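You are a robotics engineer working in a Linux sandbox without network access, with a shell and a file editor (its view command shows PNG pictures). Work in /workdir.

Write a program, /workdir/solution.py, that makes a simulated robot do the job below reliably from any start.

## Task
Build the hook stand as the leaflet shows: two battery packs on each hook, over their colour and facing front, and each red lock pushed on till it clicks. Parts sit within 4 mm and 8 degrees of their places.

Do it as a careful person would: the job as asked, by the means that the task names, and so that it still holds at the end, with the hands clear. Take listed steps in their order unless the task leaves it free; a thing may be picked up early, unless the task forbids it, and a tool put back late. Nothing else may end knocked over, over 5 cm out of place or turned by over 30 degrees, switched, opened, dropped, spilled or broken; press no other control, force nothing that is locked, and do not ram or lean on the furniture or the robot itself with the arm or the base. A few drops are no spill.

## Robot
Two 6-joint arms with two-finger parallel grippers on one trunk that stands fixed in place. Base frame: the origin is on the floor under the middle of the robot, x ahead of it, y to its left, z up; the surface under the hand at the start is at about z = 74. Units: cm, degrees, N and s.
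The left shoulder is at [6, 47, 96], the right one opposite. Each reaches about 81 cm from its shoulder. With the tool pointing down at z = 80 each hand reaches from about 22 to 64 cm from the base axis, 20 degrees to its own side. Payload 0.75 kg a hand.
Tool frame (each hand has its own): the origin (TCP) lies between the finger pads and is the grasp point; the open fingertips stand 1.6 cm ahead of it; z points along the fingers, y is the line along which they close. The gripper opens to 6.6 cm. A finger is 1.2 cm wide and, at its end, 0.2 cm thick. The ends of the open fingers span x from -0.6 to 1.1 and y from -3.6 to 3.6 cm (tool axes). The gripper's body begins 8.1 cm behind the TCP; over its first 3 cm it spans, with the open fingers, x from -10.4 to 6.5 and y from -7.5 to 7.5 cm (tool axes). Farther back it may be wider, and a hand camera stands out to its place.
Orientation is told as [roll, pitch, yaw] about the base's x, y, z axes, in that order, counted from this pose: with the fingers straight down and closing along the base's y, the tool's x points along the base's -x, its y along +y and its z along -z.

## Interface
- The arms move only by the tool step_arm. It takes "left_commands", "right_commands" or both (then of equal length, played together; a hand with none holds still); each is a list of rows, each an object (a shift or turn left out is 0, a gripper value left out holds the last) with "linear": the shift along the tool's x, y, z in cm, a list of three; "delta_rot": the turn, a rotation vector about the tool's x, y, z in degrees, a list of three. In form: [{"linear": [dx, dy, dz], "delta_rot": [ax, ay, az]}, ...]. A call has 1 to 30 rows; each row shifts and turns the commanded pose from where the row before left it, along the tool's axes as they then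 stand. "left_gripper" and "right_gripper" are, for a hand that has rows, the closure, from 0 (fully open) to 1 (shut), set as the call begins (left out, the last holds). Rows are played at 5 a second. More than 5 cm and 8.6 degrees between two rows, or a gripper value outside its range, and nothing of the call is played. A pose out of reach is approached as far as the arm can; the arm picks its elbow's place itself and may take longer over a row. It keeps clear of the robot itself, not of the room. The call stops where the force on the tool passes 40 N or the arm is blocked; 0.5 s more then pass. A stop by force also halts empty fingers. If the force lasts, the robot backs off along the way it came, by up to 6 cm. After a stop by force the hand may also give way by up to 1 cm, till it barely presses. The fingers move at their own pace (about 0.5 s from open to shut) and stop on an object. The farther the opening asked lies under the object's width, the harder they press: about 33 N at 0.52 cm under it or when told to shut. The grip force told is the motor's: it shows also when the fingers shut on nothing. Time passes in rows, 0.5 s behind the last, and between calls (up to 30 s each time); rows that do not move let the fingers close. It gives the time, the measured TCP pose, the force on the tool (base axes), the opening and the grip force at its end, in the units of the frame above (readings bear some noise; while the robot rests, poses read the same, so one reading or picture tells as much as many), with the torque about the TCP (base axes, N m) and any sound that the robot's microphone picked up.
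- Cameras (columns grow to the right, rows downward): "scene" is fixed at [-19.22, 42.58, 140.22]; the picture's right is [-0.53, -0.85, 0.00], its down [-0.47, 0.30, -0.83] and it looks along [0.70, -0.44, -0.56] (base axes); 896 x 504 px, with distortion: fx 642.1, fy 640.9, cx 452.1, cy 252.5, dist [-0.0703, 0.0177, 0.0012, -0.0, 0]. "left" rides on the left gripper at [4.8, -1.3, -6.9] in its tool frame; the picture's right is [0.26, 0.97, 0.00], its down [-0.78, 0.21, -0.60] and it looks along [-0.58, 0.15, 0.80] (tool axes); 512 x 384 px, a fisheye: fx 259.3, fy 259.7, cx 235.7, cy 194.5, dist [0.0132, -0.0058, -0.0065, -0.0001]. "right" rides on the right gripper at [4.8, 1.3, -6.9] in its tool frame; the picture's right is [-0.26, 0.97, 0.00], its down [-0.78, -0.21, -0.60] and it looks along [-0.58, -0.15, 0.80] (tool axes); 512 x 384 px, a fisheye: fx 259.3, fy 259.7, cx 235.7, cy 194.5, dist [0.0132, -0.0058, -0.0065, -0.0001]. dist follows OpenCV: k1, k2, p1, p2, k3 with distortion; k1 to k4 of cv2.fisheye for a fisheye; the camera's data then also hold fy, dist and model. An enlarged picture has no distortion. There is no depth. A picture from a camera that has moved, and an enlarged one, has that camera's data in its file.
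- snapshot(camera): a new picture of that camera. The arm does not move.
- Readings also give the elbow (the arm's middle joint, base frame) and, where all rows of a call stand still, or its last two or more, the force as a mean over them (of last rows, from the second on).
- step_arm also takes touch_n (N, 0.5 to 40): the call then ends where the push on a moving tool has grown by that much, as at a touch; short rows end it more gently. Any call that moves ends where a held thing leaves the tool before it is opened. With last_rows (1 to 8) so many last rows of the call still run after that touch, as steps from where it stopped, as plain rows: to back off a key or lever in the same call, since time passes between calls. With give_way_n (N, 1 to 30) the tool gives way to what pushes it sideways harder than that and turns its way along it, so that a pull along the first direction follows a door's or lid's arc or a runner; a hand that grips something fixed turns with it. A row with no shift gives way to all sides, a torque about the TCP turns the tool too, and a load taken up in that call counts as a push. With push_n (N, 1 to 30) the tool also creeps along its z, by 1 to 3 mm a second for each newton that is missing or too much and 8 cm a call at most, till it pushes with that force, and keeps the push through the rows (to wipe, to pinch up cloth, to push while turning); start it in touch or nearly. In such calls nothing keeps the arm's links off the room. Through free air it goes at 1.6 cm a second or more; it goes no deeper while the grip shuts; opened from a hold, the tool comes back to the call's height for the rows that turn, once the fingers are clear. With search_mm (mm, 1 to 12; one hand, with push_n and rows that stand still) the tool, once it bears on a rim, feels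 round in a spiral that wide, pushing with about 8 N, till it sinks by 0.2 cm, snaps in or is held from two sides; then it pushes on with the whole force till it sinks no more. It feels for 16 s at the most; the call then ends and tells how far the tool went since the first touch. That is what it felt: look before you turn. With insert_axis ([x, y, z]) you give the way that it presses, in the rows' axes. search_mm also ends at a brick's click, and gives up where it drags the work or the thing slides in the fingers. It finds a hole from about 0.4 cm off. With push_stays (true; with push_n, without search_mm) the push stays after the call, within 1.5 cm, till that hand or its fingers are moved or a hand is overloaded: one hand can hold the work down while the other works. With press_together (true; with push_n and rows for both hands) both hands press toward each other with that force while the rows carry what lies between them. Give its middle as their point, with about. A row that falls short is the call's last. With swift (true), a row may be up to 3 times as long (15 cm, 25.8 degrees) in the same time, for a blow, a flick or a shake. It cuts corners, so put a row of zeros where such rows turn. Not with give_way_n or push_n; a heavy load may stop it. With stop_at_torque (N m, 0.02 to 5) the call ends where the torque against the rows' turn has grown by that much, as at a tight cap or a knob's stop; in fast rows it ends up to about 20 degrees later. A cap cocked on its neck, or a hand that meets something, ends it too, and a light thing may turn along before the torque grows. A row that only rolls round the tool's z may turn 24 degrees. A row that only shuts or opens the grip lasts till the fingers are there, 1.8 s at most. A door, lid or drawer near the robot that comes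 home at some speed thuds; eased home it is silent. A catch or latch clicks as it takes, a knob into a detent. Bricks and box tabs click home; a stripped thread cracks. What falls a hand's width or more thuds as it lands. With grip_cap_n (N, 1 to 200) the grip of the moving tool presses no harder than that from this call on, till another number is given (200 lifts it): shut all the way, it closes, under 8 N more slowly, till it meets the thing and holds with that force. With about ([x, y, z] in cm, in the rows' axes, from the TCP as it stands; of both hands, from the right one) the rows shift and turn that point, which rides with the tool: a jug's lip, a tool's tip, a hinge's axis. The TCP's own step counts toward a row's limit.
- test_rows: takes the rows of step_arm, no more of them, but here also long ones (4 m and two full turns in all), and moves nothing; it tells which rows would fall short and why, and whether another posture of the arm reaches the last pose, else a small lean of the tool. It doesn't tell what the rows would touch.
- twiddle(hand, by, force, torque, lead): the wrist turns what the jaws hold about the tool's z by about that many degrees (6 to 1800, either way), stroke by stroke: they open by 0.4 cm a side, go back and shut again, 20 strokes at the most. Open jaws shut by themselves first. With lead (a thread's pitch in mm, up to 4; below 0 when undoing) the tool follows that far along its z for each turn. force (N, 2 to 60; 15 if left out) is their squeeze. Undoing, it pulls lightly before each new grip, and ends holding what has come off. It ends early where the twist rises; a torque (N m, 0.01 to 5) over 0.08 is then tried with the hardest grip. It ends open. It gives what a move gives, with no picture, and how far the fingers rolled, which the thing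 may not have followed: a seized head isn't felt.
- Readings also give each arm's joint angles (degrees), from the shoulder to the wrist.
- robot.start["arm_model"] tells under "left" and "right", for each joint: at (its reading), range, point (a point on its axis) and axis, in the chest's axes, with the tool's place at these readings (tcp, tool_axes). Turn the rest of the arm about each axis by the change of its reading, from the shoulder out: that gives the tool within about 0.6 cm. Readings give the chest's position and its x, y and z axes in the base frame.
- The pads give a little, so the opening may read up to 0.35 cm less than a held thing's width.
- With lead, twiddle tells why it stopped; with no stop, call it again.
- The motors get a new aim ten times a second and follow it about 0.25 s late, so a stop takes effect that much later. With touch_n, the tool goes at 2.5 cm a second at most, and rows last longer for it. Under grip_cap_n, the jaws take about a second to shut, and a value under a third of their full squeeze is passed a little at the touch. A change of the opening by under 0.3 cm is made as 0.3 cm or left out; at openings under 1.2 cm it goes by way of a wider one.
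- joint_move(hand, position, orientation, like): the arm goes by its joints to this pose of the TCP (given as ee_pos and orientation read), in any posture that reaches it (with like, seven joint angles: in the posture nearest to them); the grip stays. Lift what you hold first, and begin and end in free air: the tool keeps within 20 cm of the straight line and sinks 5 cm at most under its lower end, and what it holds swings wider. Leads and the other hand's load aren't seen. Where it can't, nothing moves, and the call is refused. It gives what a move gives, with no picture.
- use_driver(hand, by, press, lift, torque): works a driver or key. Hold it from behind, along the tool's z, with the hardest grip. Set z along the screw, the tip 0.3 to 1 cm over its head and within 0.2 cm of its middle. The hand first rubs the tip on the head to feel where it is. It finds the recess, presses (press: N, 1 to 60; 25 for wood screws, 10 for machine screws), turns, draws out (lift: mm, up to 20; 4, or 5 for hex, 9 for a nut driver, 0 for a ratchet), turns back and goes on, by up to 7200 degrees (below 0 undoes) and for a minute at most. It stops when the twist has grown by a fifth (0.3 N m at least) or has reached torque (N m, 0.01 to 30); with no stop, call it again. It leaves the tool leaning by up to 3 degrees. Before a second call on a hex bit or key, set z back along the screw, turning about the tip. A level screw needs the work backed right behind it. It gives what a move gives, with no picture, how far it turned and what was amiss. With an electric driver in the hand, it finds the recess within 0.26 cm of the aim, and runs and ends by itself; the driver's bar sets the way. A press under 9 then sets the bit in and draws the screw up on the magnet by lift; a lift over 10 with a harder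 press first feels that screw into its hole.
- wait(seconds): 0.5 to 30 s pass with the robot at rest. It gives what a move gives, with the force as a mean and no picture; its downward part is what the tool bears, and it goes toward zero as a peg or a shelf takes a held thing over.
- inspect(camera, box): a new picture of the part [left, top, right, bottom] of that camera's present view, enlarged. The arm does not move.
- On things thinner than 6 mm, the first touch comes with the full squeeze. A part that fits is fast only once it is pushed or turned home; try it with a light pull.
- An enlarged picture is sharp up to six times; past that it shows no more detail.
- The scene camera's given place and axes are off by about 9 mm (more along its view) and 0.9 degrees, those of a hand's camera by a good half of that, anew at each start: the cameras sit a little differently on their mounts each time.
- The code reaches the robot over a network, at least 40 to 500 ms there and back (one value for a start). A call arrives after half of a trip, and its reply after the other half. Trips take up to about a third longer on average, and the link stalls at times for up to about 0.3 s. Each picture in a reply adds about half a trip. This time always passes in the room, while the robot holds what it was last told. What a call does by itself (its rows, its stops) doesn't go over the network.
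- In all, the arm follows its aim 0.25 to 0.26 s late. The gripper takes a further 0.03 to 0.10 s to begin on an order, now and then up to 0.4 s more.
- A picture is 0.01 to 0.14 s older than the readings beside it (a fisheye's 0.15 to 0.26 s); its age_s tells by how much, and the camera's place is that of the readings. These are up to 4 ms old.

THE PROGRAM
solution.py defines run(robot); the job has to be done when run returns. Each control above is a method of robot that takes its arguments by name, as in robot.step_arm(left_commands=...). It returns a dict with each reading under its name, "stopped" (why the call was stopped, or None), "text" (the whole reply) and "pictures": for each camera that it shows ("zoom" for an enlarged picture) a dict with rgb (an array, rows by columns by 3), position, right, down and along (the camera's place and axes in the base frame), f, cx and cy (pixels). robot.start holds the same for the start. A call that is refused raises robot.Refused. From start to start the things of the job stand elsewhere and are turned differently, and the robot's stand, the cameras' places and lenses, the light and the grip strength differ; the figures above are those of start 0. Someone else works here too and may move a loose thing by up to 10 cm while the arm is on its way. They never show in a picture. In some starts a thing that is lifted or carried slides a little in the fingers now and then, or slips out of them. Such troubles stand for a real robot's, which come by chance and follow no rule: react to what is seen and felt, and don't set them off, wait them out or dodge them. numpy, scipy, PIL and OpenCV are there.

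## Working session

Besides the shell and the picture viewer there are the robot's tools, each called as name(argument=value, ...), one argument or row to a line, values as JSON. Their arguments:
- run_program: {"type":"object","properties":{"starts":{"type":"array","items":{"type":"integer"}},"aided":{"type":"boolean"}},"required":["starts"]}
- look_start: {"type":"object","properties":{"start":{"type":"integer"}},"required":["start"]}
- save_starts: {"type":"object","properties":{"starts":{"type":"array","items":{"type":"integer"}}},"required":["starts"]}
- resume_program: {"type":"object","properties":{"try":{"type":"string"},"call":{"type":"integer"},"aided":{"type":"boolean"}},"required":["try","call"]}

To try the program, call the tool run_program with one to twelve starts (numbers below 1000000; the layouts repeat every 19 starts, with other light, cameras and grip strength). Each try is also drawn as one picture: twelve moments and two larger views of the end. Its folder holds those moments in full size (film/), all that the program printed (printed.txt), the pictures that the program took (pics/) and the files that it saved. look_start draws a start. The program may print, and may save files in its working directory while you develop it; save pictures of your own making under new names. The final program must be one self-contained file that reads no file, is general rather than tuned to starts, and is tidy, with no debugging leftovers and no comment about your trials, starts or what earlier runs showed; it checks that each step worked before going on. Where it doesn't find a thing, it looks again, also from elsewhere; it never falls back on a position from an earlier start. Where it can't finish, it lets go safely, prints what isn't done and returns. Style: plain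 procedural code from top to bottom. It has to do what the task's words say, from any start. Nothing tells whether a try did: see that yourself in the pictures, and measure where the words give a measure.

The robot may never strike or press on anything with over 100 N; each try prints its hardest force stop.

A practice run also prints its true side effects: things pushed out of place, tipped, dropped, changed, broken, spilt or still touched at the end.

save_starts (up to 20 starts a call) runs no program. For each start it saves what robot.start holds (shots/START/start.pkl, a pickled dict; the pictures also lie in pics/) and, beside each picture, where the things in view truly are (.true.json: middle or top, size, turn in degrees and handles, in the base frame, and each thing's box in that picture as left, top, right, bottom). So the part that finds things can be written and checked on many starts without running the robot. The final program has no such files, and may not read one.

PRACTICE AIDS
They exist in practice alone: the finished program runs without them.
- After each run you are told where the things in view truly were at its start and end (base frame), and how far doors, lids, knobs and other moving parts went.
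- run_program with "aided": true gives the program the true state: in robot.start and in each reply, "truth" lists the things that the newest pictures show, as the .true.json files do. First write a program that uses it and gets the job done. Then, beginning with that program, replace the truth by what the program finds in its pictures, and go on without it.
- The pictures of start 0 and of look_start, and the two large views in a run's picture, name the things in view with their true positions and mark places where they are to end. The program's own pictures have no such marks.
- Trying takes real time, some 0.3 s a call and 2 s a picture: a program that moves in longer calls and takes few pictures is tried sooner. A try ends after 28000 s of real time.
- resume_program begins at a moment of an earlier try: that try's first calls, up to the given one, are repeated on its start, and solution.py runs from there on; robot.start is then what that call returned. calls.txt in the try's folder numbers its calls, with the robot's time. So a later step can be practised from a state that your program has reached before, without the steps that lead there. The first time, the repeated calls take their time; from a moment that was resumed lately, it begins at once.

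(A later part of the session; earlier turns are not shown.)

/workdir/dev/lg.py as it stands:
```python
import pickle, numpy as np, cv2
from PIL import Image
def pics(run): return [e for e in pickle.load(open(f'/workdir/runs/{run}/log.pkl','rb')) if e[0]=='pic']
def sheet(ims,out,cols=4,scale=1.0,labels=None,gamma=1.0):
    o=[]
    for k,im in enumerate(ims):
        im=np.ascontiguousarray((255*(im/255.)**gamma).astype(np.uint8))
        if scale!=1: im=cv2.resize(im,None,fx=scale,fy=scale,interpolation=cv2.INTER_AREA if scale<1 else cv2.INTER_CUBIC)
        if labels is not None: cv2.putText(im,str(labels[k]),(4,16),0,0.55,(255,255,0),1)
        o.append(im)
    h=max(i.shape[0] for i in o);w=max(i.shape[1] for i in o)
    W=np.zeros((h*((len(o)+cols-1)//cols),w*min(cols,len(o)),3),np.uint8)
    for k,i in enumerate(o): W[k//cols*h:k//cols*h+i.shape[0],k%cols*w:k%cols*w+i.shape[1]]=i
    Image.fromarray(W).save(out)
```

```bash
cd /workdir/src; cat d_job.py e_steps.py
```

```text
# ---------------------------------------------------------------- finding the kit

def likeness(picture, material):
    """For each pixel, from 0 to 1: how much it looks like this strong colour."""
    colour, wanted = tint(picture['image'])[..., :2], TINTS[MATERIALS.index(material), :2]
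    along = colour @ wanted / (wanted @ wanted)
    across = colour @ (wanted[::-1] * [1, -1]) / (wanted @ wanted) / np.maximum(along, 0.5)
    return (np.clip((along - 0.45) / 0.25, 0, 1) * np.exp(-(across / 0.35) ** 2)).astype(np.float32)


def find_kit(w, picture):
    """Slides the kit's pattern of coloured things over the table till it matches the picture."""
    marks = [(colour, (-11.2, y, 0.6)) for colour, y in LABELS.items()] + [('red', (-13.5, y, 0.9)) for y in RACK_PLACES]
    marks += [(colour, (x, y, 7)) for x, y, colour in PACK_SLOTS]
    grid = box(np.arange(35, 80), np.arange(-25, 26), np.arange(-15, 16, 5))
    places = pose(grid * [1, 1, 0] + [0, 0, BOARD_TOP], grid * [0, 0, 1])
    camera = where(w, picture['camera'])
    blur = picture['f'] * (0.015 if picture['camera'] == 'scene camera' else 0.05)
    at = project(picture, carry(inv(camera) @ places, np.array([point for _, point in marks])))
    seen = ((at > 0) & (at < picture['image'].shape[1::-1])).all(2)
    score = 0
    for colour in {colour for colour, _ in marks}:
        near = np.sqrt(cv2.GaussianBlur(likeness(picture, colour), (0, 0), blur)).clip(0, 0.5) * 2
        score = score + (pixels(near, at) * seen)[:, [c == colour for c, _ in marks]].sum(1)
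    put(w, 'kit', None, places[score.argmax()], (0.05, 0.05, 2.5, 1.5, 1.5, 0.1))
    return score.max()


def start_world(robot):
    w = {'robot': robot, 'nodes': {}, 'P': np.zeros((0, 0))}
    for hand in SIDE:
        add_node(w, hand, (0.7, 0.7, 0.7, 2.2, 2.2, 2.2), parent=None, zero=np.zeros(6))
    take_readings(w, robot.start)
    for eye, lens in robot.start['pictures'].items():
        parent = eye if eye in SIDE else None
        mount = inv(w['nodes'][eye]['tool'] if parent else np.eye(4)) @ camera_reading(lens)
        spread = (0.4, 0.4, 0.4, 0.35, 0.35, 0.7) if parent else (0.7, 0.7, 0.7, 0.6, 0.6, 1.3)
        add_node(w, eye + ' camera', spread, parent=parent, T=mount, mount=mount, lens=lens)
    add_node(w, 'kit', np.zeros(6), parent=None, T=pose((55, 0, BOARD_TOP)), shape=make_shape(kit_solids(), 5))
    add_node(w, 'stand', (0.03, 0.03, 0.5, 0.2, 0.2, 0.02), parent='kit', T=pose((-0.53, 0, 0)), shape=make_shape(stand_solids(), 5))

    def add_part(name, kind, solids, at, spread):
        add_node(w, name, spread, parent='kit', T=pose(at), shape=make_shape(solids), kind=kind)

    bar = make_kind(bar_solids(), 'bar', spin('z', (0, 180)))
    hook = make_kind(hook_solids(), 'hook', spin('z', (0,)))
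    pack = make_kind(pack_solids('teal'), 'pack', spin('z', (0,)))
    lock = make_kind(lock_solids(), 'lock', spin('x', np.arange(0, 360, 22.5)))
    add_part('crossbar', bar, bar_solids(), (-20, 0, 0), (0.1, 1, 0.5, 0.15, 0.4, 0.03))
    for k, y in enumerate(RACK_PLACES):
        add_part('hook %d' % (k + 1), hook, hook_solids(), (3.5, y, 5.53), (0.5, 1.5, 1.5, 0.08, 0.3, 0.08))
        add_part('lock %d' % (k + 1), lock, lock_solids(), (-13.5, y, 0.9), (0.1, 0.5, 3, 0.25, 0.15, 0.03))
    for x, y, colour in PACK_SLOTS:
        name = '%s pack %d' % (colour, 1 + ('%s pack 1' % colour in w['nodes']))
        add_part(name, pack, pack_solids(colour), (x, y, 4.75), (0.3, 1.5, 1.5, 0.1, 0.4, 0.04))
    return w


SURVEY = [((46, 14, 79, 0, 87, 31), 6.6), ((59, 10, 91, -14, 58, 104), 1.5),
          ((42, -4, 107, -6, 42, -140), 4.0), ((25, -1, 98, 0, 82, 25), 6.6)]


def survey(w):
    """Finds the kit, then learns the errors of both arms and of all cameras from a few views of it."""
    for hand in SIDE:
        reset_aim(w, hand)
    picture = take_picture(w, 'scene')
    find_kit(w, picture)
    observe(w, picture)
    for hand in SIDE:
        rest(w, hand)
    for hand in SIDE:
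        for posture, opening in SURVEY:
            travel(w, hand, np.array(posture, float), **{hand + '_gripper': 1 - opening / FULL_OPENING})
            picture = take_picture(w, hand)
            measure(w, picture, [hand])
            observe(w, picture)
        rest(w, hand)


# ---------------------------------------------------------------- looking

def points_of(w, *names):
    return np.vstack([carry(where(w, name), w['nodes'][name]['shape']['points']) for name in names])


def around(w, name, centre, half):
    return carry(where(w, name), box(*[span(half, c) for c in centre]))


def look(w, eye, *names, points=None):
    """Corrects the estimate by a picture of these things; returns the first one's support (None: not in view)."""
    picture = take_picture(w, eye, points_of(w, *names) if points is None else points)
    return observe(w, picture, names).get(names[0])


def confirm(w, eye, *names, **options):
    support = look(w, eye, *names, **options)
    if support is not None and support < 0.6:
        raise Setback('the %s is not where it was thought to be' % names[0])


def share_seen(scene, eye, points):
    return (cast(scene, eye, points - eye)[0] > 1 - 1.0 / norm(points - eye, axis=1)).mean()


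def aim_camera(w, hand, points, distance, unlike=(), leave_out=()):
    """Moves a hand to where its camera has a free view of the points, from a side unlike these directions."""
    target = (points.min(0) + points.max(0)) / 2
    angles = box(np.arange(-90, 91, 22.5), np.arange(0, 76, 15), (0, 90, 180, 270))
    tools = (pose(target) @ spin('z', angles[:, 0]) @ spin('y', -angles[:, 1]) @ DOWN @ spin('z', angles[:, 2])
             @ pose((-3.5, 0, -distance)))
    q, eyes = inverse(hand, tools), (tools @ w['nodes'][hand + ' camera']['T'])[:, :3, 3]
    costs = strain(q) + np.abs(q - joints(w, hand)).max(1) / 200
    for direction in unlike:
        costs += 2 * (unit(target - eyes) @ unit(direction)) ** 4
    hiding, scene = obstacles(w, hand, leave_out), obstacles(w, hand)
    some = points[::max(len(points) // 30, 1)]
    for k in np.nonzero(costs < costs.min() + 4)[0]:
        costs[k] += 4 * (1 - share_seen(hiding, eyes[k], some)) - 4
    for k in np.argsort(costs)[:min(40, np.isfinite(costs).sum())]:
        if arm_room(hand, q[k:k + 1], *hand_points(hand, w['nodes'][hand]['width']), scene)[0] > 1.5:
            return travel(w, hand, q[k])
    raise Setback('the %s hand finds no place to look from' % hand)


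def view_of(w, eye, name):
    return where(w, name)[:3, 3] - where(w, eye + ' camera')[:3, 3]


# ---------------------------------------------------------------- handling parts

SQUEEZE = {'bar': 200, 'hook': 200, 'lock': 200, 'pack': 8}


def rename_frame(w, name, symmetry):
    """Describes a part by its frame turned by one of its symmetries."""
    node = w['nodes'][name]
    F = np.eye(len(w['P']))
    F[node['slot'], node['slot']] = adjoint(symmetry)
    w['P'] = F @ w['P'] @ F.T
    node['T'] = node['T'] @ inv(symmetry)


def may_have_slid(w, name, amount=1.0):
    """Admits that a held part may have turned or shifted between the pads."""
    hand = w['nodes'][name]['parent']
    loosen(w, name, amount * np.array([1, 2.5, 1, 0.15, 0.04, 0.15]), w['nodes'][hand]['grasp']['point'])


def let_go(w, hand, name, parent):
    """Opens the hand, leaves the part with its new parent and backs off."""
    attach(w, name, parent)
    set_grip(w, hand, opening_for(w['nodes'][hand]['grasp']))
    go_straight(w, hand, backed_off(where(w, hand)), step=1.0)


def take(w, hand, name, grasp):
    """Closes the hand on a part that rests somewhere or that the other hand holds."""
    node = w['nodes'][name]
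    giver = node['parent'] if node['parent'] in SIDE else None
    set_grip(w, hand, opening_for(grasp))
    travel(w, hand, backed_off(where(w, name) @ grasp['tool']))
    loosen(w, name, (0.3, 0.3, 1.5, 0.2, 0.2, 0.05))
    for distance in (2.0, 0):
        confirm(w, hand, name)
        settle(w, hand, backed_off(where(w, name) @ grasp['tool'], distance), within=0.4 if distance else 0.2, step=1.0)
    confirm(w, hand, name)
    if norm((where(w, hand, name) - grasp['tool'])[:3, 3]) > 0.2:
        settle(w, hand, where(w, name) @ grasp['tool'], within=0.15)
    set_grip(w, hand, 0, SQUEEZE[node['kind']['name']])
    if not -0.5 < w['nodes'][hand]['width'] - grasp['width'] < 0.3:
        set_grip(w, hand, opening_for(grasp))
        go_straight(w, hand, backed_off(where(w, hand)))
        raise Setback('the %s hand missed the %s' % (hand, name))
    w['nodes'][hand]['grasp'] = grasp
    if giver:
        let_go(w, giver, name, hand)
    put(w, name, hand, inv(grasp['tool']), np.zeros(6))
    loosen(w, name, (2, 2, 2, 0.15, 0.1, 0.15), grasp['point'])
    if not giver:
        go_straight(w, hand, pose((0, 0, 3.2)) @ where(w, hand), step=0.8)
    confirm(w, hand, name)
    if giver:
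        rest(w, giver)


def fetch(w, name, way):
    """Gets the part into a hand that can take it along its way; returns that hand."""
    for _ in range(5):
        chain = plan(w, name, way)[1]
        if chain is None:
            raise Setback('no hand can take the %s to its place' % name)
        holder = w['nodes'][name]['parent']
        if holder not in SIDE:
            rest(w, OTHER[chain[0][0]])
            take(w, chain[0][0], name, chain[0][1])
        elif len(chain) > 1:
            hand, grasp, part = chain[1]
            travel(w, holder, part @ inv(w['nodes'][name]['T']))
            may_have_slid(w, name)
            confirm(w, holder, name)
            take(w, hand, name, grasp)
        else:
            symmetry = inv(chain[0][1]['symmetry'])
            rename_frame(w, name, symmetry)
            w['nodes'][holder]['grasp'] = turned(chain[0][1], symmetry)
            return holder
    raise Setback('the %s goes from hand to hand in vain' % name)


def tool_for(w, name, base, goal):
    """The tool pose that gives the held part this pose in the base's frame."""
    return where(w, base) @ goal @ inv(w['nodes'][name]['T'])


def misses(w, name, base, goal, points):
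    """How far these points of the part are from where the goal pose has them, in the base's axes."""
    return carry(where(w, name, base), np.array(points, float)) - carry(goal, np.array(points, float))


def ease(w, hand, T, most=8.0, within=0.17):
    """Moves gently to the tool pose T, pushing with about so many N at most; True if it got there."""
    arm = w['nodes'][hand]
    drift = arm['drift']
    for _ in range(5):
        reply = go_straight(w, hand, T, step=0.5, pace=0.6)
        there = norm((where(w, hand) - T)[:3, 3]) < within
        if there or norm(reply[hand + '_mean force']) > most:
            break
    arm['drift'] = drift
    return there


def line_up(w, name, base, goal, keys, across, eyes, points=None):
    """Looks and corrects till the held part's key points are where the goal has them, across the way in."""
    hand = w['nodes'][name]['parent']
    for _ in range(2):
        for eye in eyes:
            look(w, eye, name, base, points=points)
        for _ in range(4):
            off = np.abs(misses(w, name, base, goal, keys)).max(0)
            if off[across].max() < 0.1 and off.max() < 0.25:
                break
            go_straight(w, hand, tool_for(w, name, base, goal), step=0.7, pace=1.0)
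```

```bash
cd /workdir/src; cat f_fit.py dbg.py x_b.py x_d.py view.py refine.py; cat resume.txt count.txt; ls ../runs/016_start0 | head -40; tail -5 ../runs/016_start0/calls.txt
```

```text
# ---------------------------------------------------------------- fitting parts

def fit_bar(w, name, base, goal):
    ends = [(0, -16, 0), (0, 16, 0)]
    way = pose([(0, 0, 3.6), (0, 0, 2.5), (0, 0, 1.3), (0, 0, -0.1)]) @ goal
    hand = fetch(w, name, where(w, base) @ way)
    travel(w, hand, tool_for(w, name, base, pose((0, 0, 1)) @ way[0]))
    may_have_slid(w, name)
    points = carry(where(w, base) @ goal, box(span(1), span(17), (0, 7)))
    aim_camera(w, OTHER[hand], points, 18, [view_of(w, eye, name) for eye in (hand, 'scene')] + [np.array([0, 1, 0]), np.array([0, 0, 1])], [name, base])
    eyes = (hand, OTHER[hand], 'scene')
    for eye in eyes:
        look(w, eye, name, base, points=points)
    for _ in range(4):
        settle(w, hand, tool_for(w, name, base, way[0]), within=0.3)
        line_up(w, name, base, way[1], ends, [0, 1], eyes, points)
        print('lined', misses(w, name, base, way[1], ends).ravel())
        there = ease(w, hand, tool_for(w, name, base, way[2]))
        may_have_slid(w, name)
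        for eye in eyes:
            look(w, eye, name, base, points=points)
        print('entered', there, misses(w, name, base, way[2], ends).ravel(), DBG['last'].get(hand + '_mean force'))
        if np.abs(misses(w, name, base, way[2], ends)).max() < 0.4:
            break
    else:
        raise Setback('the crossbar does not enter the slots')
    print('seated', ease(w, hand, tool_for(w, name, base, way[3]), 6), misses(w, name, base, goal, ends).ravel(), DBG['last'].get(hand + '_mean force'))
    let_go(w, hand, name, base)
    loosen(w, name, (1, 1, 0.5, 0.1, 0.15, 0.3))
    for eye in eyes:
        look(w, eye, name, base, points=points)
    print('final', misses(w, name, base, goal, ends).ravel())


def fit_hook(w, name, base, goal):
    clip = [(0, -1.2, -2), (0, 1.2, -2)]
    way = pose([(-0.3, 0, 3.6), (-0.3, 0, 2.7), (-0.3, 0, 2.05), (0.1, 0, 2.05), (0, 0, 1), (0, 0, -0.1)]) @ goal
    hand = fetch(w, name, where(w, base) @ way)
    rest(w, OTHER[hand])
    travel(w, hand, tool_for(w, name, base, pose((0, 0, 0.7)) @ way[0]))
    may_have_slid(w, name)
    points = around(w, base, goal[:3, 3] + [-1, 0, 1], 4.5)
    eyes = (hand, 'scene')
    for eye in eyes:
        look(w, eye, name, base, points=points)
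    for _ in range(4):
        settle(w, hand, tool_for(w, name, base, way[0]), within=0.3)
        line_up(w, name, base, way[1], clip, [0, 1], eyes, points)
        print('lined', misses(w, name, base, way[1], clip).ravel())
        for k in (2, 3, 4):
            there = ease(w, hand, tool_for(w, name, base, way[k]), 5)
            print('  step', k, there, misses(w, name, base, way[k], clip).ravel(), DBG['last'].get(hand + '_mean force'))
        may_have_slid(w, name)
        for eye in eyes:
            look(w, eye, name, base, points=points)
        print('entered', there, misses(w, name, base, way[4], clip).ravel())
        if np.abs(misses(w, name, base, way[4], clip)).max() < 0.35:
            break
    else:
        raise Setback('the %s does not go over the crossbar' % name)
    print('seated', ease(w, hand, tool_for(w, name, base, way[5]), 6), misses(w, name, base, goal, clip).ravel(), DBG['last'].get(hand + '_mean force'))
    let_go(w, hand, name, base)
    loosen(w, name, (1, 2, 2, 0.1, 0.15, 0.2))
    for eye in eyes:
        look(w, eye, name, base, points=points_of(w, name))
    print('final', twist(inv(goal) @ where(w, name, base)))


def fit_pack(w, name, base, goal):
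    hole = [(0, 0, HOLE_MIDDLE)]
    lift, x = HANG_POINT - HOLE_MIDDLE, goal[0, 3]
    way = pose([(PEG_TIP - 1.5 - x, 0, lift), (PEG_TIP - 0.45 - x, 0, lift), (PEG_TIP + 1.0 - x, 0, lift), (0, 0, lift), (0, 0, 0.08)]) @ goal
    hand = fetch(w, name, where(w, base) @ way)
    rest(w, OTHER[hand])
    travel(w, hand, tool_for(w, name, base, pose((-1, 0, 0)) @ way[0]))
    may_have_slid(w, name)
    points = around(w, base, (-6, 0, -2), 5.5)
    eyes = (hand, 'scene')
    for eye in eyes:
        look(w, eye, name, base, points=points)
    for _ in range(4):
        settle(w, hand, tool_for(w, name, base, way[0]), within=0.3)
        line_up(w, name, base, way[1], hole, [1, 2], eyes, points)
        print('lined', misses(w, name, base, way[1], hole).ravel())
        there = ease(w, hand, tool_for(w, name, base, way[2]), 4)
        may_have_slid(w, name)
        for eye in eyes:
            look(w, eye, name, base, points=points)
        print('entered', there, misses(w, name, base, way[2], hole).ravel())
        if np.abs(misses(w, name, base, way[2], hole)).max() < 0.4:
            break
    else:
        raise Setback('the %s does not go onto its hook' % name)
    for k in (3, 4):
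        there = ease(w, hand, tool_for(w, name, base, way[k]), 5)
        may_have_slid(w, name, 0.5)
        look(w, hand, name, base, points=points)
        print('  step', k, there, misses(w, name, base, way[k], hole).ravel())
    let_go(w, hand, name, base)
    loosen(w, name, (2, 3, 3, 0.15, 0.1, 0.1), (0, 0, HANG_POINT))
    for eye in eyes:
        look(w, eye, name, base, points=points_of(w, name))
    print('final', twist(inv(goal) @ where(w, name, base)))


def steps_of_job():
    hooks = ['hook %d' % (k + 1) for k in range(4)]
    steps = [(fit_bar, 'crossbar', 'stand', pose((0, 0, BAR_SEAT)))]
    steps += [(fit_hook, hook, 'crossbar', pose((0, y, NOTCH_FLOOR))) for hook, y in zip(hooks, LABELS.values())]
    for turn, x in ((1, -3.1), (2, -5.5)):
        steps += [(fit_pack, '%s pack %d' % (colour, turn), hook, pose((x, 0, PEG_LEVEL - HANG_POINT))) for hook, colour in zip(hooks, LABELS)]
    return steps


# ================================================================ practice harness
import pickle, time, os, sys
np.set_printoptions(precision=2, suppress=True, linewidth=200)
DBG = {'calls': 0, 'pic': 0, 'log': [], 't0': time.time(), 'wait': 0.0, 'truth': None, 'clock': 0}


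class Spy:
    def __init__(s, robot):
        s.robot = robot; s.start = robot.start; s.Refused = robot.Refused

    def __getattr__(s, name):
        def call(**kw):
            t = time.time()
            try:
                r = getattr(s.robot, name)(**kw)
            finally:
                DBG['calls'] += 1; DBG['wait'] += time.time() - t
            if r.get('truth'): DBG['truth'] = r['truth']
            DBG['clock'] = r.get('clock', DBG['clock']); DBG['last'] = r
            keys = [k for k in r if 'sound' in k]
            if keys or r.get('stopped'): print('   [call %d]' % DBG['calls'], r.get('stopped'), {k: r[k] for k in keys})
            return r
        return call


def stamp(): return '[c%d p%d %.0fs cpu%.0f]' % (DBG['calls'], DBG['pic'], time.time() - DBG['t0'], time.time() - DBG['t0'] - DBG['wait'])


def bare(w):
    nodes = {n: {k: (v['name'] if k == 'kind' else v) for k, v in node.items() if k not in ('shape', 'lens')} for n, node in w['nodes'].items()}
    return pickle.loads(pickle.dumps(dict({k: v for k, v in w.items() if k != 'robot'}, nodes=nodes)))


def restore(w, saved):
    for k, v in saved.items():
        if k != 'nodes': w[k] = v
    for n, node in saved['nodes'].items():
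        w['nodes'][n].pop('lost', None); w['nodes'][n].update({k: v for k, v in node.items() if k != 'kind'})


def checkpoint(w, tag):
    pickle.dump((DBG['calls'], DBG['pic'], bare(w), {n: v['lens'] for n, v in w['nodes'].items() if 'lens' in v}, tag), open('ck_%04d.pkl' % DBG['calls'], 'wb')); print('==', tag, stamp())


_take_picture, _measure = take_picture, measure


def take_picture(w, eye, points=None):
    picture = _take_picture(w, eye, points); DBG['pic'] += 1; picture['n'] = DBG['pic']
    zoom = DBG['last']['pictures']['zoom']
    small = {k: v for k, v in picture.items() if k != 'image'}; small['jpg'] = cv2.imencode('.jpg', zoom['rgb'], [1, 95, cv2.IMWRITE_JPEG_SAMPLING_FACTOR, cv2.IMWRITE_JPEG_SAMPLING_FACTOR_444])[1]
    state = bare(w); state['P'] = state['P'].astype(np.float64)
    os.makedirs('st', exist_ok=True); pickle.dump((small, state, DBG['calls'], DBG['truth']), open('st/%03d.pkl' % DBG['pic'], 'wb'))
    return picture


def measure(w, picture, names, *a, **k):
    r = _measure(w, picture, names, *a, **k)
    if r: DBG['log'].append('%s%s %d %.2f (%.1f,%.2f)' % (names[0].replace(' pack ', '').replace(' ', ''), '+' * (len(names) > 1), r['points'], r['support'], norm(r['twist'][:3]), norm(r['twist'][3:])))
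    return r


_observe = observe


def observe(w, picture, *a, **k):
    s = _observe(w, picture, *a, **k)
    open('fits.txt', 'a').write('p%s %s: %s\n' % (picture.get('n'), picture['camera'][:-7], '; '.join(DBG['log']))); DBG['log'].clear()
    return s


_play = play
DBG['plays'] = []


def play(w, hand, path, *a, **k):
    arm = w['nodes'][hand]; before = arm['q'].copy(); aim0 = inverse(hand, arm['aim']); zero = arm['zero'].copy()
    r = _play(w, hand, path, *a, **k)
    DBG['plays'].append(dict(hand=hand, call=DBG['calls'], before=before, aim0=aim0, aim=inverse(hand, arm['aim']), path=np.array(path) - zero, after=arm['q'].copy(), free=k.get('free', True), load=held_by(w, hand), force=r[hand + '_contact_force']))
    if len(DBG['plays']) % 5 == 0: pickle.dump(DBG['plays'], open('plays.pkl', 'wb'))
    return r


def resumed(robot, path):
    class Fake: start = pickle.load(open('/workdir/shots/0/start.pkl', 'rb'))
    w = start_world(Fake); DBG['calls'], DBG['pic'], state, lenses, tag = pickle.load(open(path, 'rb')); restore(w, state)
    for n, lens in lenses.items(): w['nodes'][n]['lens'] = lens
    w['robot'] = Spy(robot); take_readings(w, robot.start)
    return w, tag


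_plan = plan


def desc(chain):
    if chain is None: return 'NONE'
    o = []
    for h, g, m in chain:
        o.append('%s pt%s z%s y%s' % (h[0], g['point'].round(1).tolist(), g['tool'][:3, 2].round(1).tolist(), np.abs(g['tool'][:3, 1]).round(1).tolist()) + ('' if m is None else ' @%s' % m[:3, 3].round().tolist()))
    return ' > '.join(o).replace('.0', '').replace(', ', ',').replace('-0,', '0,').replace('-0]', '0]')


def plan(w, name, *a, **k):
    r = _plan(w, name, *a, **k); print('plan', name, '%.1f' % r[0], desc(r[1]), 'width %.2f' % w['nodes'][r[1][0][0]]['width'] if r[1] else '', stamp()); return r


def run(robot):
    if 'pictures' in robot.start and len(robot.start['pictures']) == 3:
        w = start_world(Spy(robot)); survey(w); checkpoint(w, 'survey'); todo = steps_of_job()
    else:
        w, tag = resumed(robot, open('/workdir/src/resume.txt').read().strip()); todo = steps_of_job()
        todo = todo[(['survey'] + [s[1] for s in todo]).index(tag):]
    for fit_it, name, base, goal in todo[:int(open('/workdir/src/count.txt').read())]:
        fit_it(w, name, base, goal); checkpoint(w, name)


def run(robot):
    w, tag = resumed(robot, open('/workdir/src/resume.txt').read().strip()); todo = steps_of_job()
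    todo = todo[(['survey'] + [s[1] for s in todo]).index(tag):]
    rest(w, 'left')
    for at, heading, tilt, roll in (((-4.5, -11.1, 15.7), 80, 80, 0), ((-4.5, -11.1, 15.7), 55, 70, 180), ((-4.5, -11.1, 15.7), 0, 75, 180), ((-13.5, -25, 1), -20, 30, 0), ((-13.5, -25, 1), 40, 50, 180)):
        T = where(w, 'kit') @ pose(at) @ spin('z', heading) @ spin('y', -tilt) @ DOWN @ spin('z', roll) @ pose((-3.5, 0, -11))
        try:
            if arm_room('right', inverse('right', T)[None], *hand_points('right', 2.1), obstacles(w, 'right'))[0] < .5: print('no room'); continue
            travel(w, 'right', T); look(w, 'right', 'hook 4', 'stand'); look(w, 'right', 'hook 4' if at[2] > 5 else 'lock 1'); print(stamp())
        except Setback as e: print(e)
    for fit_it, name, base, goal in todo:
        fit_it(w, name, base, goal); checkpoint(w, name)
"""view.py run pic... : overlays of the model (before the fit: cyan, after: magenta)"""
import sys; sys.path.insert(0,'/workdir/dev')
from lg import sheet
for f in ('a_base','b_vision','c_motion','d_job','e_steps','f_fit','dbg'): exec(open('/workdir/src/%s.py'%f).read())
observe,measure,take_picture=_observe,measure,_take_picture
class Fake:
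    start=pickle.load(open('/workdir/shots/0/start.pkl','rb'))
_W=[]
def load(run,n):
    if not _W: _W.append(start_world(Fake))
    w=_W[0]; pic,state,calls,truth=pickle.load(open('/workdir/runs/%s/st/%03d.pkl'%(run,n),'rb')); restore(w,state)
    pic['rgb']=cv2.imdecode(pic['jpg'],1); pic['image']=cv2.GaussianBlur(pic['rgb'].astype(np.float32)/255,(0,0),.8); pic['truth']=truth; pic['calls']=calls
    return w,pic
def overlay(w,pic,im,col,z=1):
    B=thing_bodies(w)+arm_bodies(w,'left')+arm_bodies(w,'right'); sc=scenery(B); cam=where(w,pic['camera'])
    for b in thing_bodies(w):
        o=outline(pic,cam,sc,b,7/z)
        if o:
            for p in np.round((project(pic,o[0])+.5)*z-.5).astype(int): cv2.circle(im,tuple(map(int,p)),1,col,-1)
def picture_of(run,n,mode='fit',z=1):
    w,pic=load(run,n); im=np.ascontiguousarray(cv2.resize((255*(pic['rgb']/255.)**.65).astype(np.uint8),None,fx=z,fy=z,interpolation=cv2.INTER_CUBIC))
    if mode in('both','pre'): overlay(w,pic,im,(0,255,255),z)
    if mode in('both','fit'): observe(w,pic); print(n,'; '.join(DBG['log'])); DBG['log'].clear(); overlay(w,pic,im,(255,0,255),z)
    return im
if __name__=='__main__':
    run,mode,scale,cols=sys.argv[1],sys.argv[2],float(sys.argv[3]),int(sys.argv[4]); N=list(map(int,sys.argv[5:]))
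    sheet([picture_of(run,n,mode,max(scale,1)) for n in N],'/tmp/a.png',cols,min(scale,1),labels=N)
def hit(w,pic,node,px,axis,val):
    M=where(w,pic['camera'],node); d=M[:3,:3]@np.r_[(np.array(px,float)-pic['centre'])/pic['f'],1]; o=M[:3,3]
    return (o+d*(val-o[axis])/d[axis]).round(2)
def scatter(series,xr,yr,title='',S=(260,220)):
    im=np.full((S[1],S[0],3),255,np.uint8); f=lambda x,y:(int((x-xr[0])/(xr[1]-xr[0])*(S[0]-10)+5),int((yr[1]-y)/(yr[1]-yr[0])*(S[1]-10)+5))
    for v in np.linspace(*yr,9): cv2.line(im,f(xr[0],v),f(xr[1],v),(150,150,150) if abs(v)<1e-9 else (225,225,225))
    cv2.line(im,f(0,yr[0]),f(0,yr[1]),(150,150,150))
    for x,y,c in series: cv2.circle(im,f(np.clip(x,*xr),np.clip(y,*yr)),2,c,-1)
    cv2.putText(im,title,(6,16),0,.45,(0,0,0)); return im
"""refine.py kind run... : Gauss-Newton refinement of shape parameters from saved pictures"""
import sys; sys.path.insert(0,'/workdir/src')
from view import *
import glob
def hook(p):
    y=span(p['w']); peg=lathe([(p['tip'],p['rt']),(p['tip']+.3,p['r']),(-.7,p['r'])],12)+[0,0,p['lev']]; peg[:,2]+=p['slope']*(-peg[:,0]-.8)/8
    return [('steel',c) for c in (box((p['f0'],-.55),y,(p['fz'],.1)),box((.53,p['b1']),y,(p['bz'],.1)),box((p['f0'],p['b1']),y,(0,p['top'])),peg)]
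def pack(p,colour='teal'):
    x=span(p['t']); W=p['w']
    card=[box(x,span(W),(-p['h'],p['base'])),box(x,span(W),(p['apex'],p['h']))]+[np.vstack([box(x,(p['hw'],W),p['base']),box(x,(0,W),p['apex'])])*[1,s,1] for s in (1,-1)]
    return [(colour,c) for c in card]+[('vague',box(span(.85),span(2.25),(-4.3,1.3)))]
def lock(p): return [('red',lathe([(-p['l'],p['r']-p['c0']),(p['c0']-p['l'],p['r']),(p['l']-p['c1'],p['r']),(p['l'],p['r']-p['c1'])],20))]
M={'hook':(hook,dict(w=1.19,tip=-8.9,rt=.08,r=.2,lev=-1.45,slope=0,f0=-.86,fz=-2.35,b1=.82,bz=-1.8,top=.26)),
   'pack':(pack,dict(t=.13,w=2.8,h=4.75,base=2.86,apex=4.1,hw=1.33)),'lock':(lock,dict(l=.98,r=.9,c0=.12,c1=.12))}
kind=sys.argv[1]; f,p=M[kind]; keys=list(p); p0=dict(p); data=[]
for run in sys.argv[2:]:
    for n in range(10,len(glob.glob('/workdir/runs/%s/st/*'%run))+1):
        try: w,pic=load(run,n)
        except Exception: continue
        cam=where(w,pic['camera']); names=[b[0] for b in thing_bodies(w) if kind in b[0]]
        sel=[]
        for b in thing_bodies(w):
            if b[0] in names:
                c=carry(inv(cam)@b[2],b[1]['points'].mean(0)[None]); at=project(pic,c)[0]
                if c[0,2]>3 and pic['f']/c[0,2]>25 and (at>0).all() and (at<pic['image'].shape[1::-1]).all(): sel.append(b[0])
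        if not sel: continue
        observe(w,pic); B=thing_bodies(w)+arm_bodies(w,'left')+arm_bodies(w,'right'); cam=where(w,pic['camera']); pic['image']=pic['image'].astype(np.float16)
        for name in sel:
            _,H=relative(w,name,pic['camera']); data.append([pic,cam,name,where(w,name),[b for b in B if b[0]!=name],H@w['P']@H.T])
print(len(data),'views')
for it in range(3):
    A=np.eye(len(keys))/.1**2; g=-A@np.array([p[k]-p0[k] for k in keys]); cache={}; sup=[]
    for d in data:
        pic,cam,name,T,others,P=d; col=(name.split()[0],) if kind=='pack' else (); pic=dict(pic,image=pic['image'].astype(np.float32))
        if col not in cache: cache[col]=[make_shape(f(p,*col))]+[make_shape(f(dict(p,**{k:p[k]+.02}),*col)) for k in keys]
        S=cache[col]; P=P+np.diag([.5,.5,.5,.05,.05,.05])**2
        r=fit(pic,cam,[(name,S[0],T)],others,P)
        if not r or r['support']<.6: continue
        sup.append(r['support']); T=T@untwist(r['twist']); sc=scenery([(name,S[0],T)]+others); o=outline(pic,cam,sc,(name,S[0],T),5)
        if not o: continue
        X,N,c=o; dist,merit=edges_near(pic,X,N,c,5); m=merit*np.exp(-.5*(dist/1.5)**2); wt=m.sum(1)/(m.sum(1)+.15); res=(m*dist).sum(1)/(m.sum(1)+1e-9)
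        Mx=inv(T)@cam; sc_=(pic['f']/X[:,2]/norm(N[:,:2],axis=1)); gr=(N*sc_[:,None])@Mx[:3,:3].T; J=np.c_[np.radians(np.cross(carry(Mx,X),gr)),gr]; D=[]
        for s in S[1:]:
            o2=outline(pic,cam,scenery([(name,s,T)]+others),(name,s,T),3); k=(norm(X[:,None]-o2[0],axis=2)+.5*norm(N[:,None]-o2[1],axis=2)).argmin(1)
            dd=((o2[0][k]-X)*N).sum(1)/.02; wt=wt*(np.abs(dd)<1.6); D.append(dd*sc_)
        F=np.c_[np.array(D).T,J]; Hh=(F.T*wt/9)@F; b=(F.T*wt/9)@res; n=len(keys); Hh[n:,n:]+=inv(P); b[n:]-=inv(P)@r['twist']
        K=Hh[:n,n:]@inv(Hh[n:,n:]); A+=Hh[:n,:n]-K@Hh[n:,:n]; g+=b[:n]-K@b[n:]
    dx=solve(A,g); sd=np.sqrt(np.diag(inv(A))); p={k:p[k]+x for k,x in zip(keys,dx)}
    print(np.mean(sup).round(3),' '.join('%s=%.3f(%.3f)'%(k,p[k],s) for k,s in zip(keys,sd)))
/workdir/runs/015_start0/ck_0281.pkl
7
calls.txt
ck_0348.pkl
ck_0397.pkl
ck_0429.pkl
ck_0460.pkl
ck_0511.pkl
ck_0562.pkl
film
film.png
fits.txt
pics
plays.pkl
printed.txt
solution.py
st
558 896.8 s inspect
559 898.5 s step_arm
560 900.8 s step_arm
561 900.9 s inspect
562 901.3 s inspect
```

```bash
cd /workdir; cat runs/016_start0/printed.txt | cut -c1-220 | tail -70; (timeout 550 python src/refine.py hook 015_start0 016_start0 > /tmp/rh.txt 2>&1 &) ; timeout 500 python src/refine.py lock 016_start0; sleep 60; cat /tmp/rh.txt
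```

```text
[c285 p127 217s cpu211]
[c289 p129 221s cpu211]
[c293 p131 227s cpu212]
[c297 p133 231s cpu212]
[c300 p135 235s cpu212]
plan purple pack 1 6.7 l pt[0,0,3.4] z[-0.5,0,-0.9] y[0,1,0] > r pt[0,0,0] z[1,0,-0.3] y[0,1,0] @[32,6,85] width 6.56 [c300 p135 236s cpu214]
plan purple pack 1 6.6 l pt[0,0,3.4] z[-0.5,0,-0.9] y[0,1,0] > r pt[0,0,0] z[1,0,-0.3] y[0,1,0] @[32,6,85] width 5.58 [c312 p139 248s cpu215]
plan purple pack 1 1.8 r pt[0,0,0] z[1,0,-0.3] y[0,1,0] width 5.56 [c327 p144 269s cpu215]
lined [ 0.06 -0.06  0.01]
entered True [0.05 0.02 0.1 ]
  step 3 True [ 0.08 -0.1  -0.  ]
  step 4 True [ 0.01 -0.06  0.07]
final [-0.33 -0.16 -0.08 -0.01 -0.04 -0.05]
== purple pack 1 [c348 p156 295s cpu218]
plan green pack 1 7.2 l pt[0,-1.8,2.8] z[0,-0.5,-0.9] y[1,0,0] > r pt[0,0,0] z[1,0,-0.3] y[0,1,0] @[38,8,85] width 6.58 [c348 p156 295s cpu219]
plan green pack 1 7.3 l pt[0,-1.8,2.8] z[0,-0.5,-0.9] y[1,0,0] > r pt[0,0,0] z[1,0,-0.3] y[0,1,0] @[38,8,85] width 0.20 [c360 p160 310s cpu220]
plan green pack 1 1.5 r pt[0,0,0] z[1,0,-0.3] y[0,1,0] width 5.54 [c375 p165 329s cpu221]
lined [0.   0.03 0.04]
entered True [ 0.03 -0.06 -0.02]
  step 3 True [-0.01  0.08 -0.02]
  step 4 True [ 0.14 -0.07  0.08]
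final [-0.27  0.04  0.07  0.13 -0.03 -0.03]
== green pack 1 [c397 p177 351s cpu224]
plan teal pack 2 0.3 l pt[0,0,3.4] z[0.5,0,-0.9] y[0,1,0] width 2.01 [c397 p177 351s cpu224]
plan teal pack 2 0.0 l pt[0,0,3.4] z[0.5,0,-0.9] y[0,1,0] width 5.58 [c409 p181 364s cpu225]
lined [-0.04 -0.03  0.01]
entered True [0.07 0.08 0.07]
  step 3 False [ 0.14 -0.15  0.04]
  step 4 True [ 0.09 -0.04 -0.02]
final [-0.32  0.13  0.2   0.08 -0.03 -0.12]
== teal pack 2 [c429 p193 386s cpu228]
plan orange pack 2 1.9 l pt[0,0,3.4] z[0.7,0,-0.7] y[0,1,0] width 6.56 [c429 p193 387s cpu228]
plan orange pack 2 1.4 l pt[0,0,3.4] z[0.7,0,-0.7] y[0,1,0] width 5.56 [c439 p197 397s cpu229]
lined [-0.05  0.01 -0.08]
entered True [-0.01  0.1  -0.08]
  step 3 True [ 0.02  0.06 -0.12]
  step 4 True [-0.06  0.05 -0.13]
final [-0.46  0.24 -0.55 -0.09 -0.05 -0.1 ]
== orange pack 2 [c460 p209 420s cpu231]
plan purple pack 2 6.8 l pt[0,0,3.4] z[-0.3,0,-1] y[0,1,0] > r pt[0,0,-1.7] z[1,0,-0.3] y[0,1,0] @[32,7,85] width 6.56 [c460 p209 421s cpu232]
plan purple pack 2 6.7 l pt[0,0,3.4] z[-0.3,0,-1] y[0,1,0] > r pt[0,0,-1.7] z[1,0,-0.3] y[0,1,0] @[32,7,85] width 5.58 [c471 p213 432s cpu233]
plan purple pack 2 2.0 r pt[0,0,-1.7] z[1,0,-0.3] y[0,1,0] width 5.54 [c486 p218 451s cpu234]
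lined [-0.04  0.06  0.02]
entered True [-0.05  0.1  -0.11]
  step 3 True [-0.01 -0.1   0.01]
  step 4 True [-0.01 -0.11  0.06]
final [-0.52  0.43 -0.25 -0.06 -0.04 -0.03]
== purple pack 2 [c511 p230 478s cpu237]
plan green pack 2 7.4 l pt[0,-1.8,2.8] z[0,-0.5,-0.9] y[1,0,0] > r pt[0,0,0] z[1,0,-0.3] y[0,1,0] @[38,8,85] width 6.58 [c511 p230 479s cpu238]
plan green pack 2 7.5 l pt[0,-1.8,2.8] z[0,-0.5,-0.9] y[1,0,0] > r pt[0,0,0] z[1,0,-0.3] y[0,1,0] @[38,8,85] width 0.19 [c523 p234 493s cpu239]
plan green pack 2 2.1 r pt[0,0,0] z[1,0,-0.3] y[0,1,0] width 5.56 [c538 p239 516s cpu240]
lined [0.03 0.05 0.05]
entered True [ 0.01  0.01 -0.01]
  step 3 True [-0.01 -0.07 -0.05]
  step 4 True [-0.04  0.14  0.08]
final [-0.21  0.44 -0.2  -0.07  0.01  0.02]
== green pack 2 [c562 p251 539s cpu243]
0 views
nan l=0.980(0.100) r=0.900(0.100) c0=0.120(0.100) c1=0.120(0.100)
nan l=0.980(0.100) r=0.900(0.100) c0=0.120(0.100) c1=0.120(0.100)
nan l=0.980(0.100) r=0.900(0.100) c0=0.120(0.100) c1=0.120(0.100)
90 views
0.792 w=1.199(0.003) tip=-8.931(0.025) rt=0.096(0.021) r=0.201(0.001) lev=-1.527(0.011) slope=0.126(0.018) f0=-0.863(0.008) fz=-2.325(0.011) b1=0.814(0.008) bz=-1.868(0.028) top=0.258(0.010)
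0.809 w=1.203(0.003) tip=-8.958(0.024) rt=0.108(0.019) r=0.202(0.001) lev=-1.555(0.011) slope=0.170(0.018) f0=-0.866(0.008) fz=-2.311(0.011) b1=0.809(0.008) bz=-1.888(0.024) top=0.262(0.010)
0.811 w=1.204(0.003) tip=-8.972(0.022) rt=0.129(0.017) r=0.203(0.001) lev=-1.565(0.011) slope=0.188(0.018) f0=-0.866(0.008) fz=-2.305(0.011) b1=0.806(0.008) bz=-1.897(0.023) top=0.265(0.010)
numpy/_core/fromnumeric.py:3860: RuntimeWarning: Mean of empty slice.
  return _methods._mean(a, axis=axis, dtype=dtype,
numpy/_core/_methods.py:144: RuntimeWarning: invalid value encountered in scalar divide
  ret = ret.dtype.type(ret / rcount)
```

View /workdir/runs/016_start0/film.png

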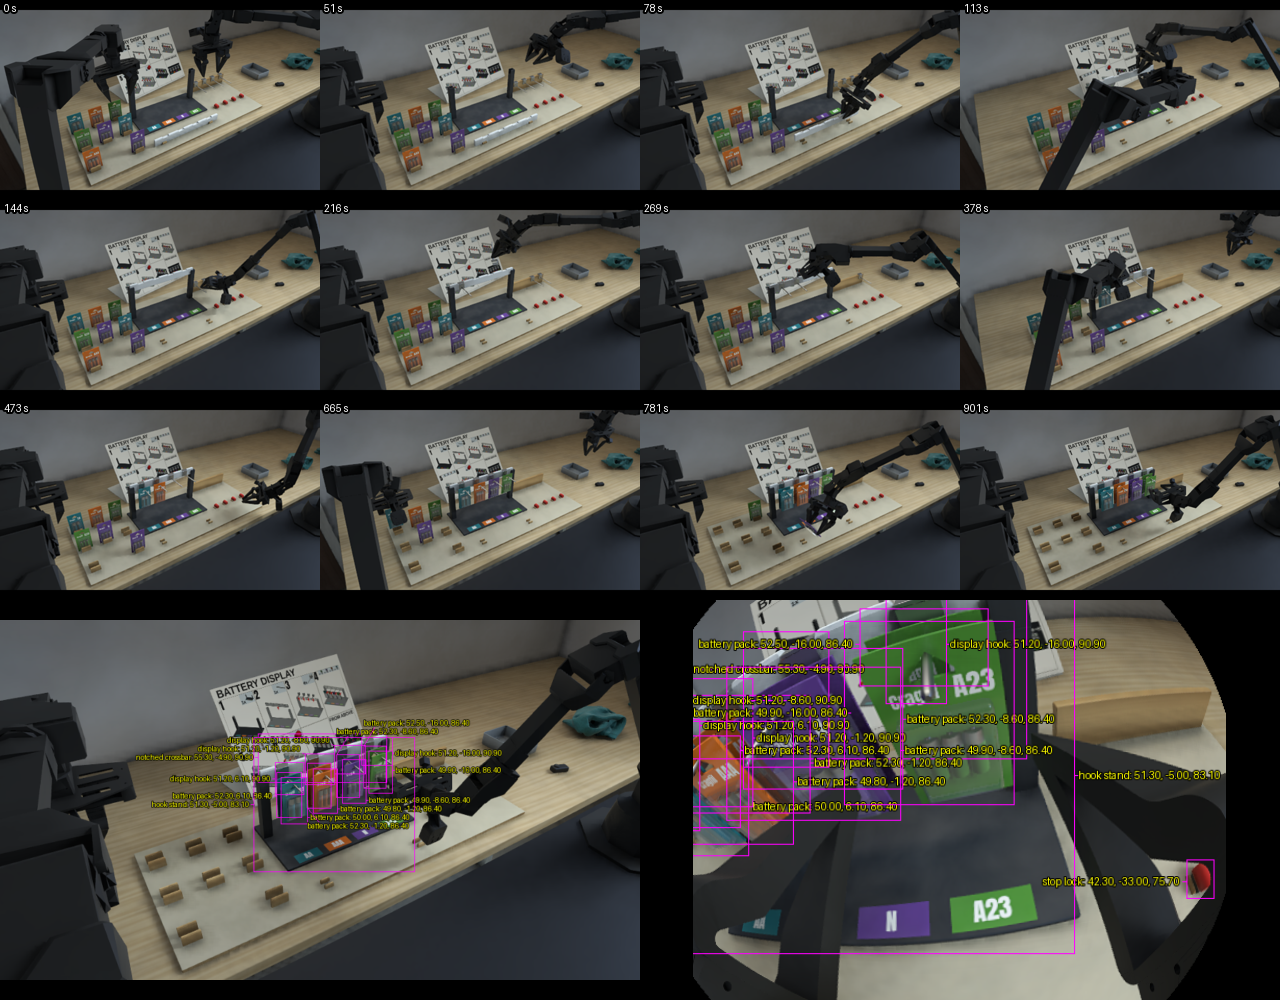

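```bash
cd /workdir; grep -n "final\|==" runs/015_start0/printed.txt | cut -c1-200; timeout 500 python src/refine.py lock 015_start0 016_start0 2>&1 | tail -4; python src/view.py 016_start0 none 1.0 3 129 131 133 135 127 128
```

```text
1:== survey [c27 p9 30s cpu3]
9:final [-0.01  0.03 -0.01  0.01  0.03  0.04]
10:== crossbar [c78 p37 81s cpu7]
19:final [ 0.18  1.32 -0.52  0.09 -0.13 -0.01]
20:== hook 1 [c116 p51 123s cpu9]
29:final [ 1.04  1.01 -0.3  -0.03  0.02  0.06]
30:== hook 2 [c150 p65 169s cpu12]
39:final [ 0.71 -0.5   1.13  0.03 -0.08 -0.09]
40:== hook 3 [c186 p79 206s cpu15]
49:final [ 0.18 -1.47  1.02 -0.07  0.1   0.09]
50:== hook 4 [c218 p93 237s cpu18]
57:final [-0.38  0.26  0.17  0.   -0.03 -0.16]
58:== teal pack 1 [c251 p109 270s cpu21]
65:final [-0.33  1.2  -0.39 -0.05 -0.07 -0.15]
66:== orange pack 1 [c281 p125 306s cpu24]
0 views
nan l=0.980(0.100) r=0.900(0.100) c0=0.120(0.100) c1=0.120(0.100)
nan l=0.980(0.100) r=0.900(0.100) c0=0.120(0.100) c1=0.120(0.100)
nan l=0.980(0.100) r=0.900(0.100) c0=0.120(0.100) c1=0.120(0.100)
```

View /tmp/a.png

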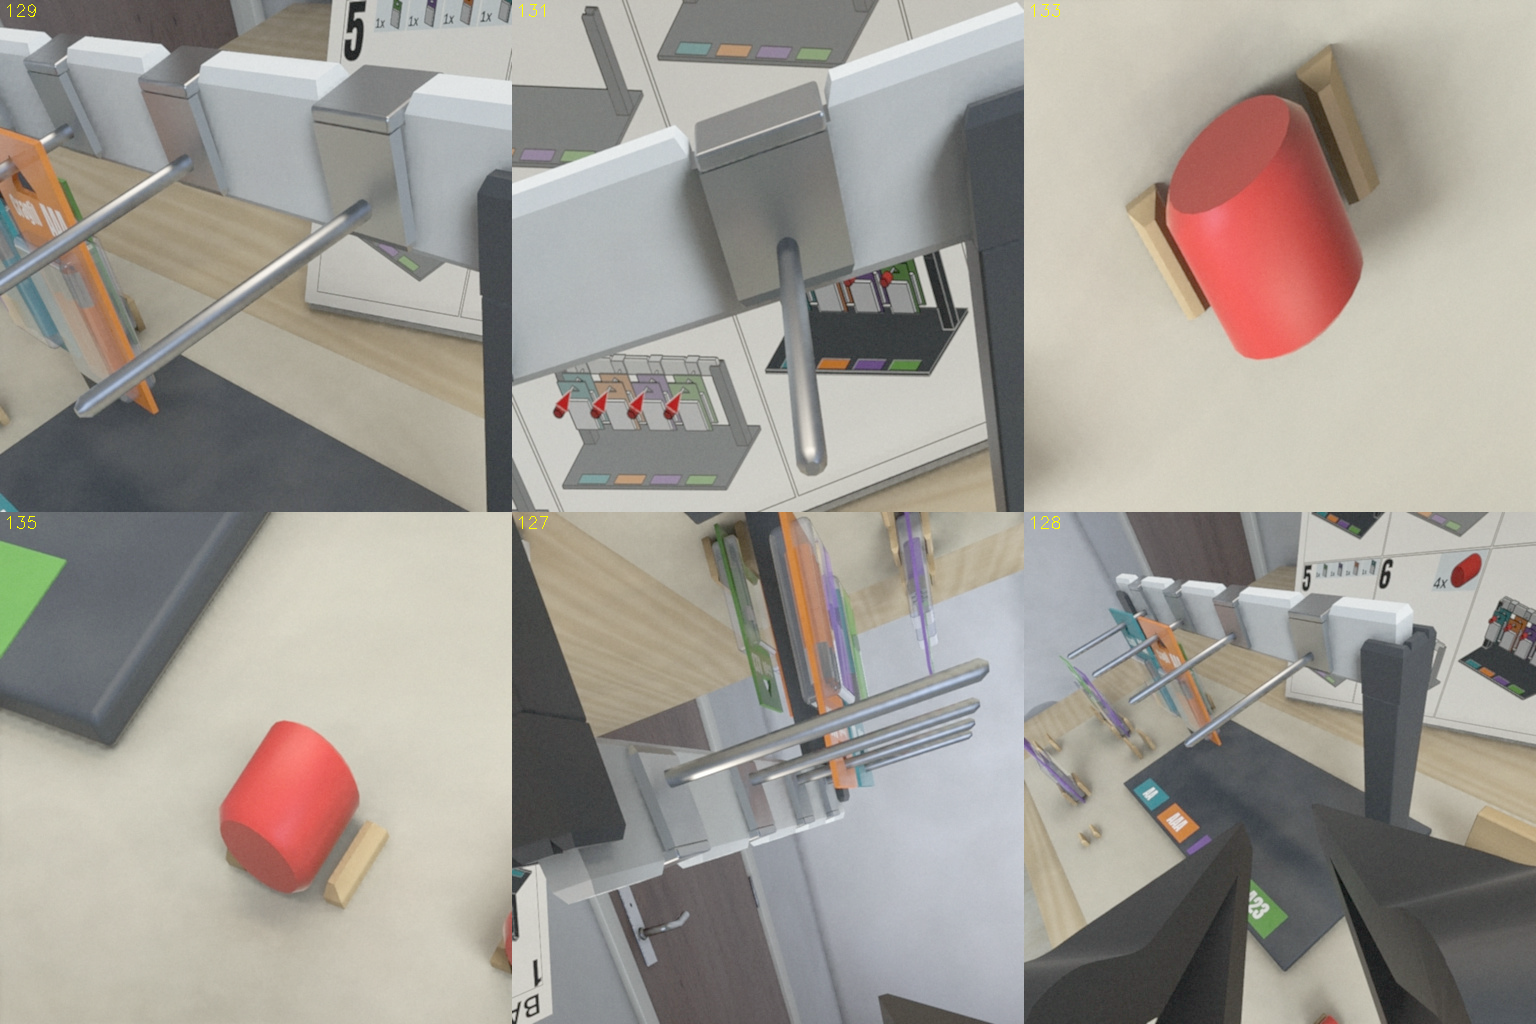

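```bash
cd /workdir; sed -i "s|for n in range(10,len(glob.glob('/workdir/runs/%s/st/\*'%run))+1):|for n in sorted(int(g[-7:-4]) for g in glob.glob('/workdir/runs/%s/st/*'%run)):|" src/refine.py
sed -i "s/'hook':(hook,dict(w=1.19,tip=-8.9,rt=.08,r=.2,lev=-1.45,slope=0,f0=-.86,fz=-2.35,b1=.82,bz=-1.8,top=.26))/'hook':(hook,dict(w=1.2,tip=-8.97,rt=.12,r=.2,lev=-1.56,slope=.18,f0=-.86,fz=-2.3,b1=.81,bz=-1.9,top=.26))/" src/refine.py
(timeout 550 python src/refine.py hook 016_start0 > /tmp/rh.txt 2>&1 &) ; timeout 500 python src/refine.py lock 016_start0; sleep 45; cat /tmp/rh.txt
```

```text
3 views
0.958 l=1.000(0.022) r=0.895(0.005) c0=0.176(0.031) c1=0.102(0.042)
0.979 l=1.001(0.021) r=0.895(0.005) c0=0.179(0.028) c1=0.102(0.043)
0.978 l=1.001(0.020) r=0.895(0.005) c0=0.180(0.027) c1=0.101(0.042)
64 views
0.772 w=1.204(0.005) tip=-8.975(0.018) rt=0.131(0.010) r=0.202(0.002) lev=-1.576(0.012) slope=0.137(0.017) f0=-0.900(0.015) fz=-2.284(0.015) b1=0.817(0.021) bz=-1.906(0.045) top=0.276(0.011)
0.769 w=1.205(0.005) tip=-8.998(0.017) rt=0.141(0.009) r=0.206(0.002) lev=-1.588(0.011) slope=0.140(0.017) f0=-0.914(0.015) fz=-2.280(0.015) b1=0.806(0.020) bz=-1.911(0.043) top=0.290(0.011)
0.776 w=1.203(0.005) tip=-9.025(0.016) rt=0.147(0.008) r=0.210(0.002) lev=-1.590(0.011) slope=0.157(0.016) f0=-0.925(0.014) fz=-2.271(0.015) b1=0.779(0.019) bz=-1.887(0.049) top=0.315(0.010)
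```

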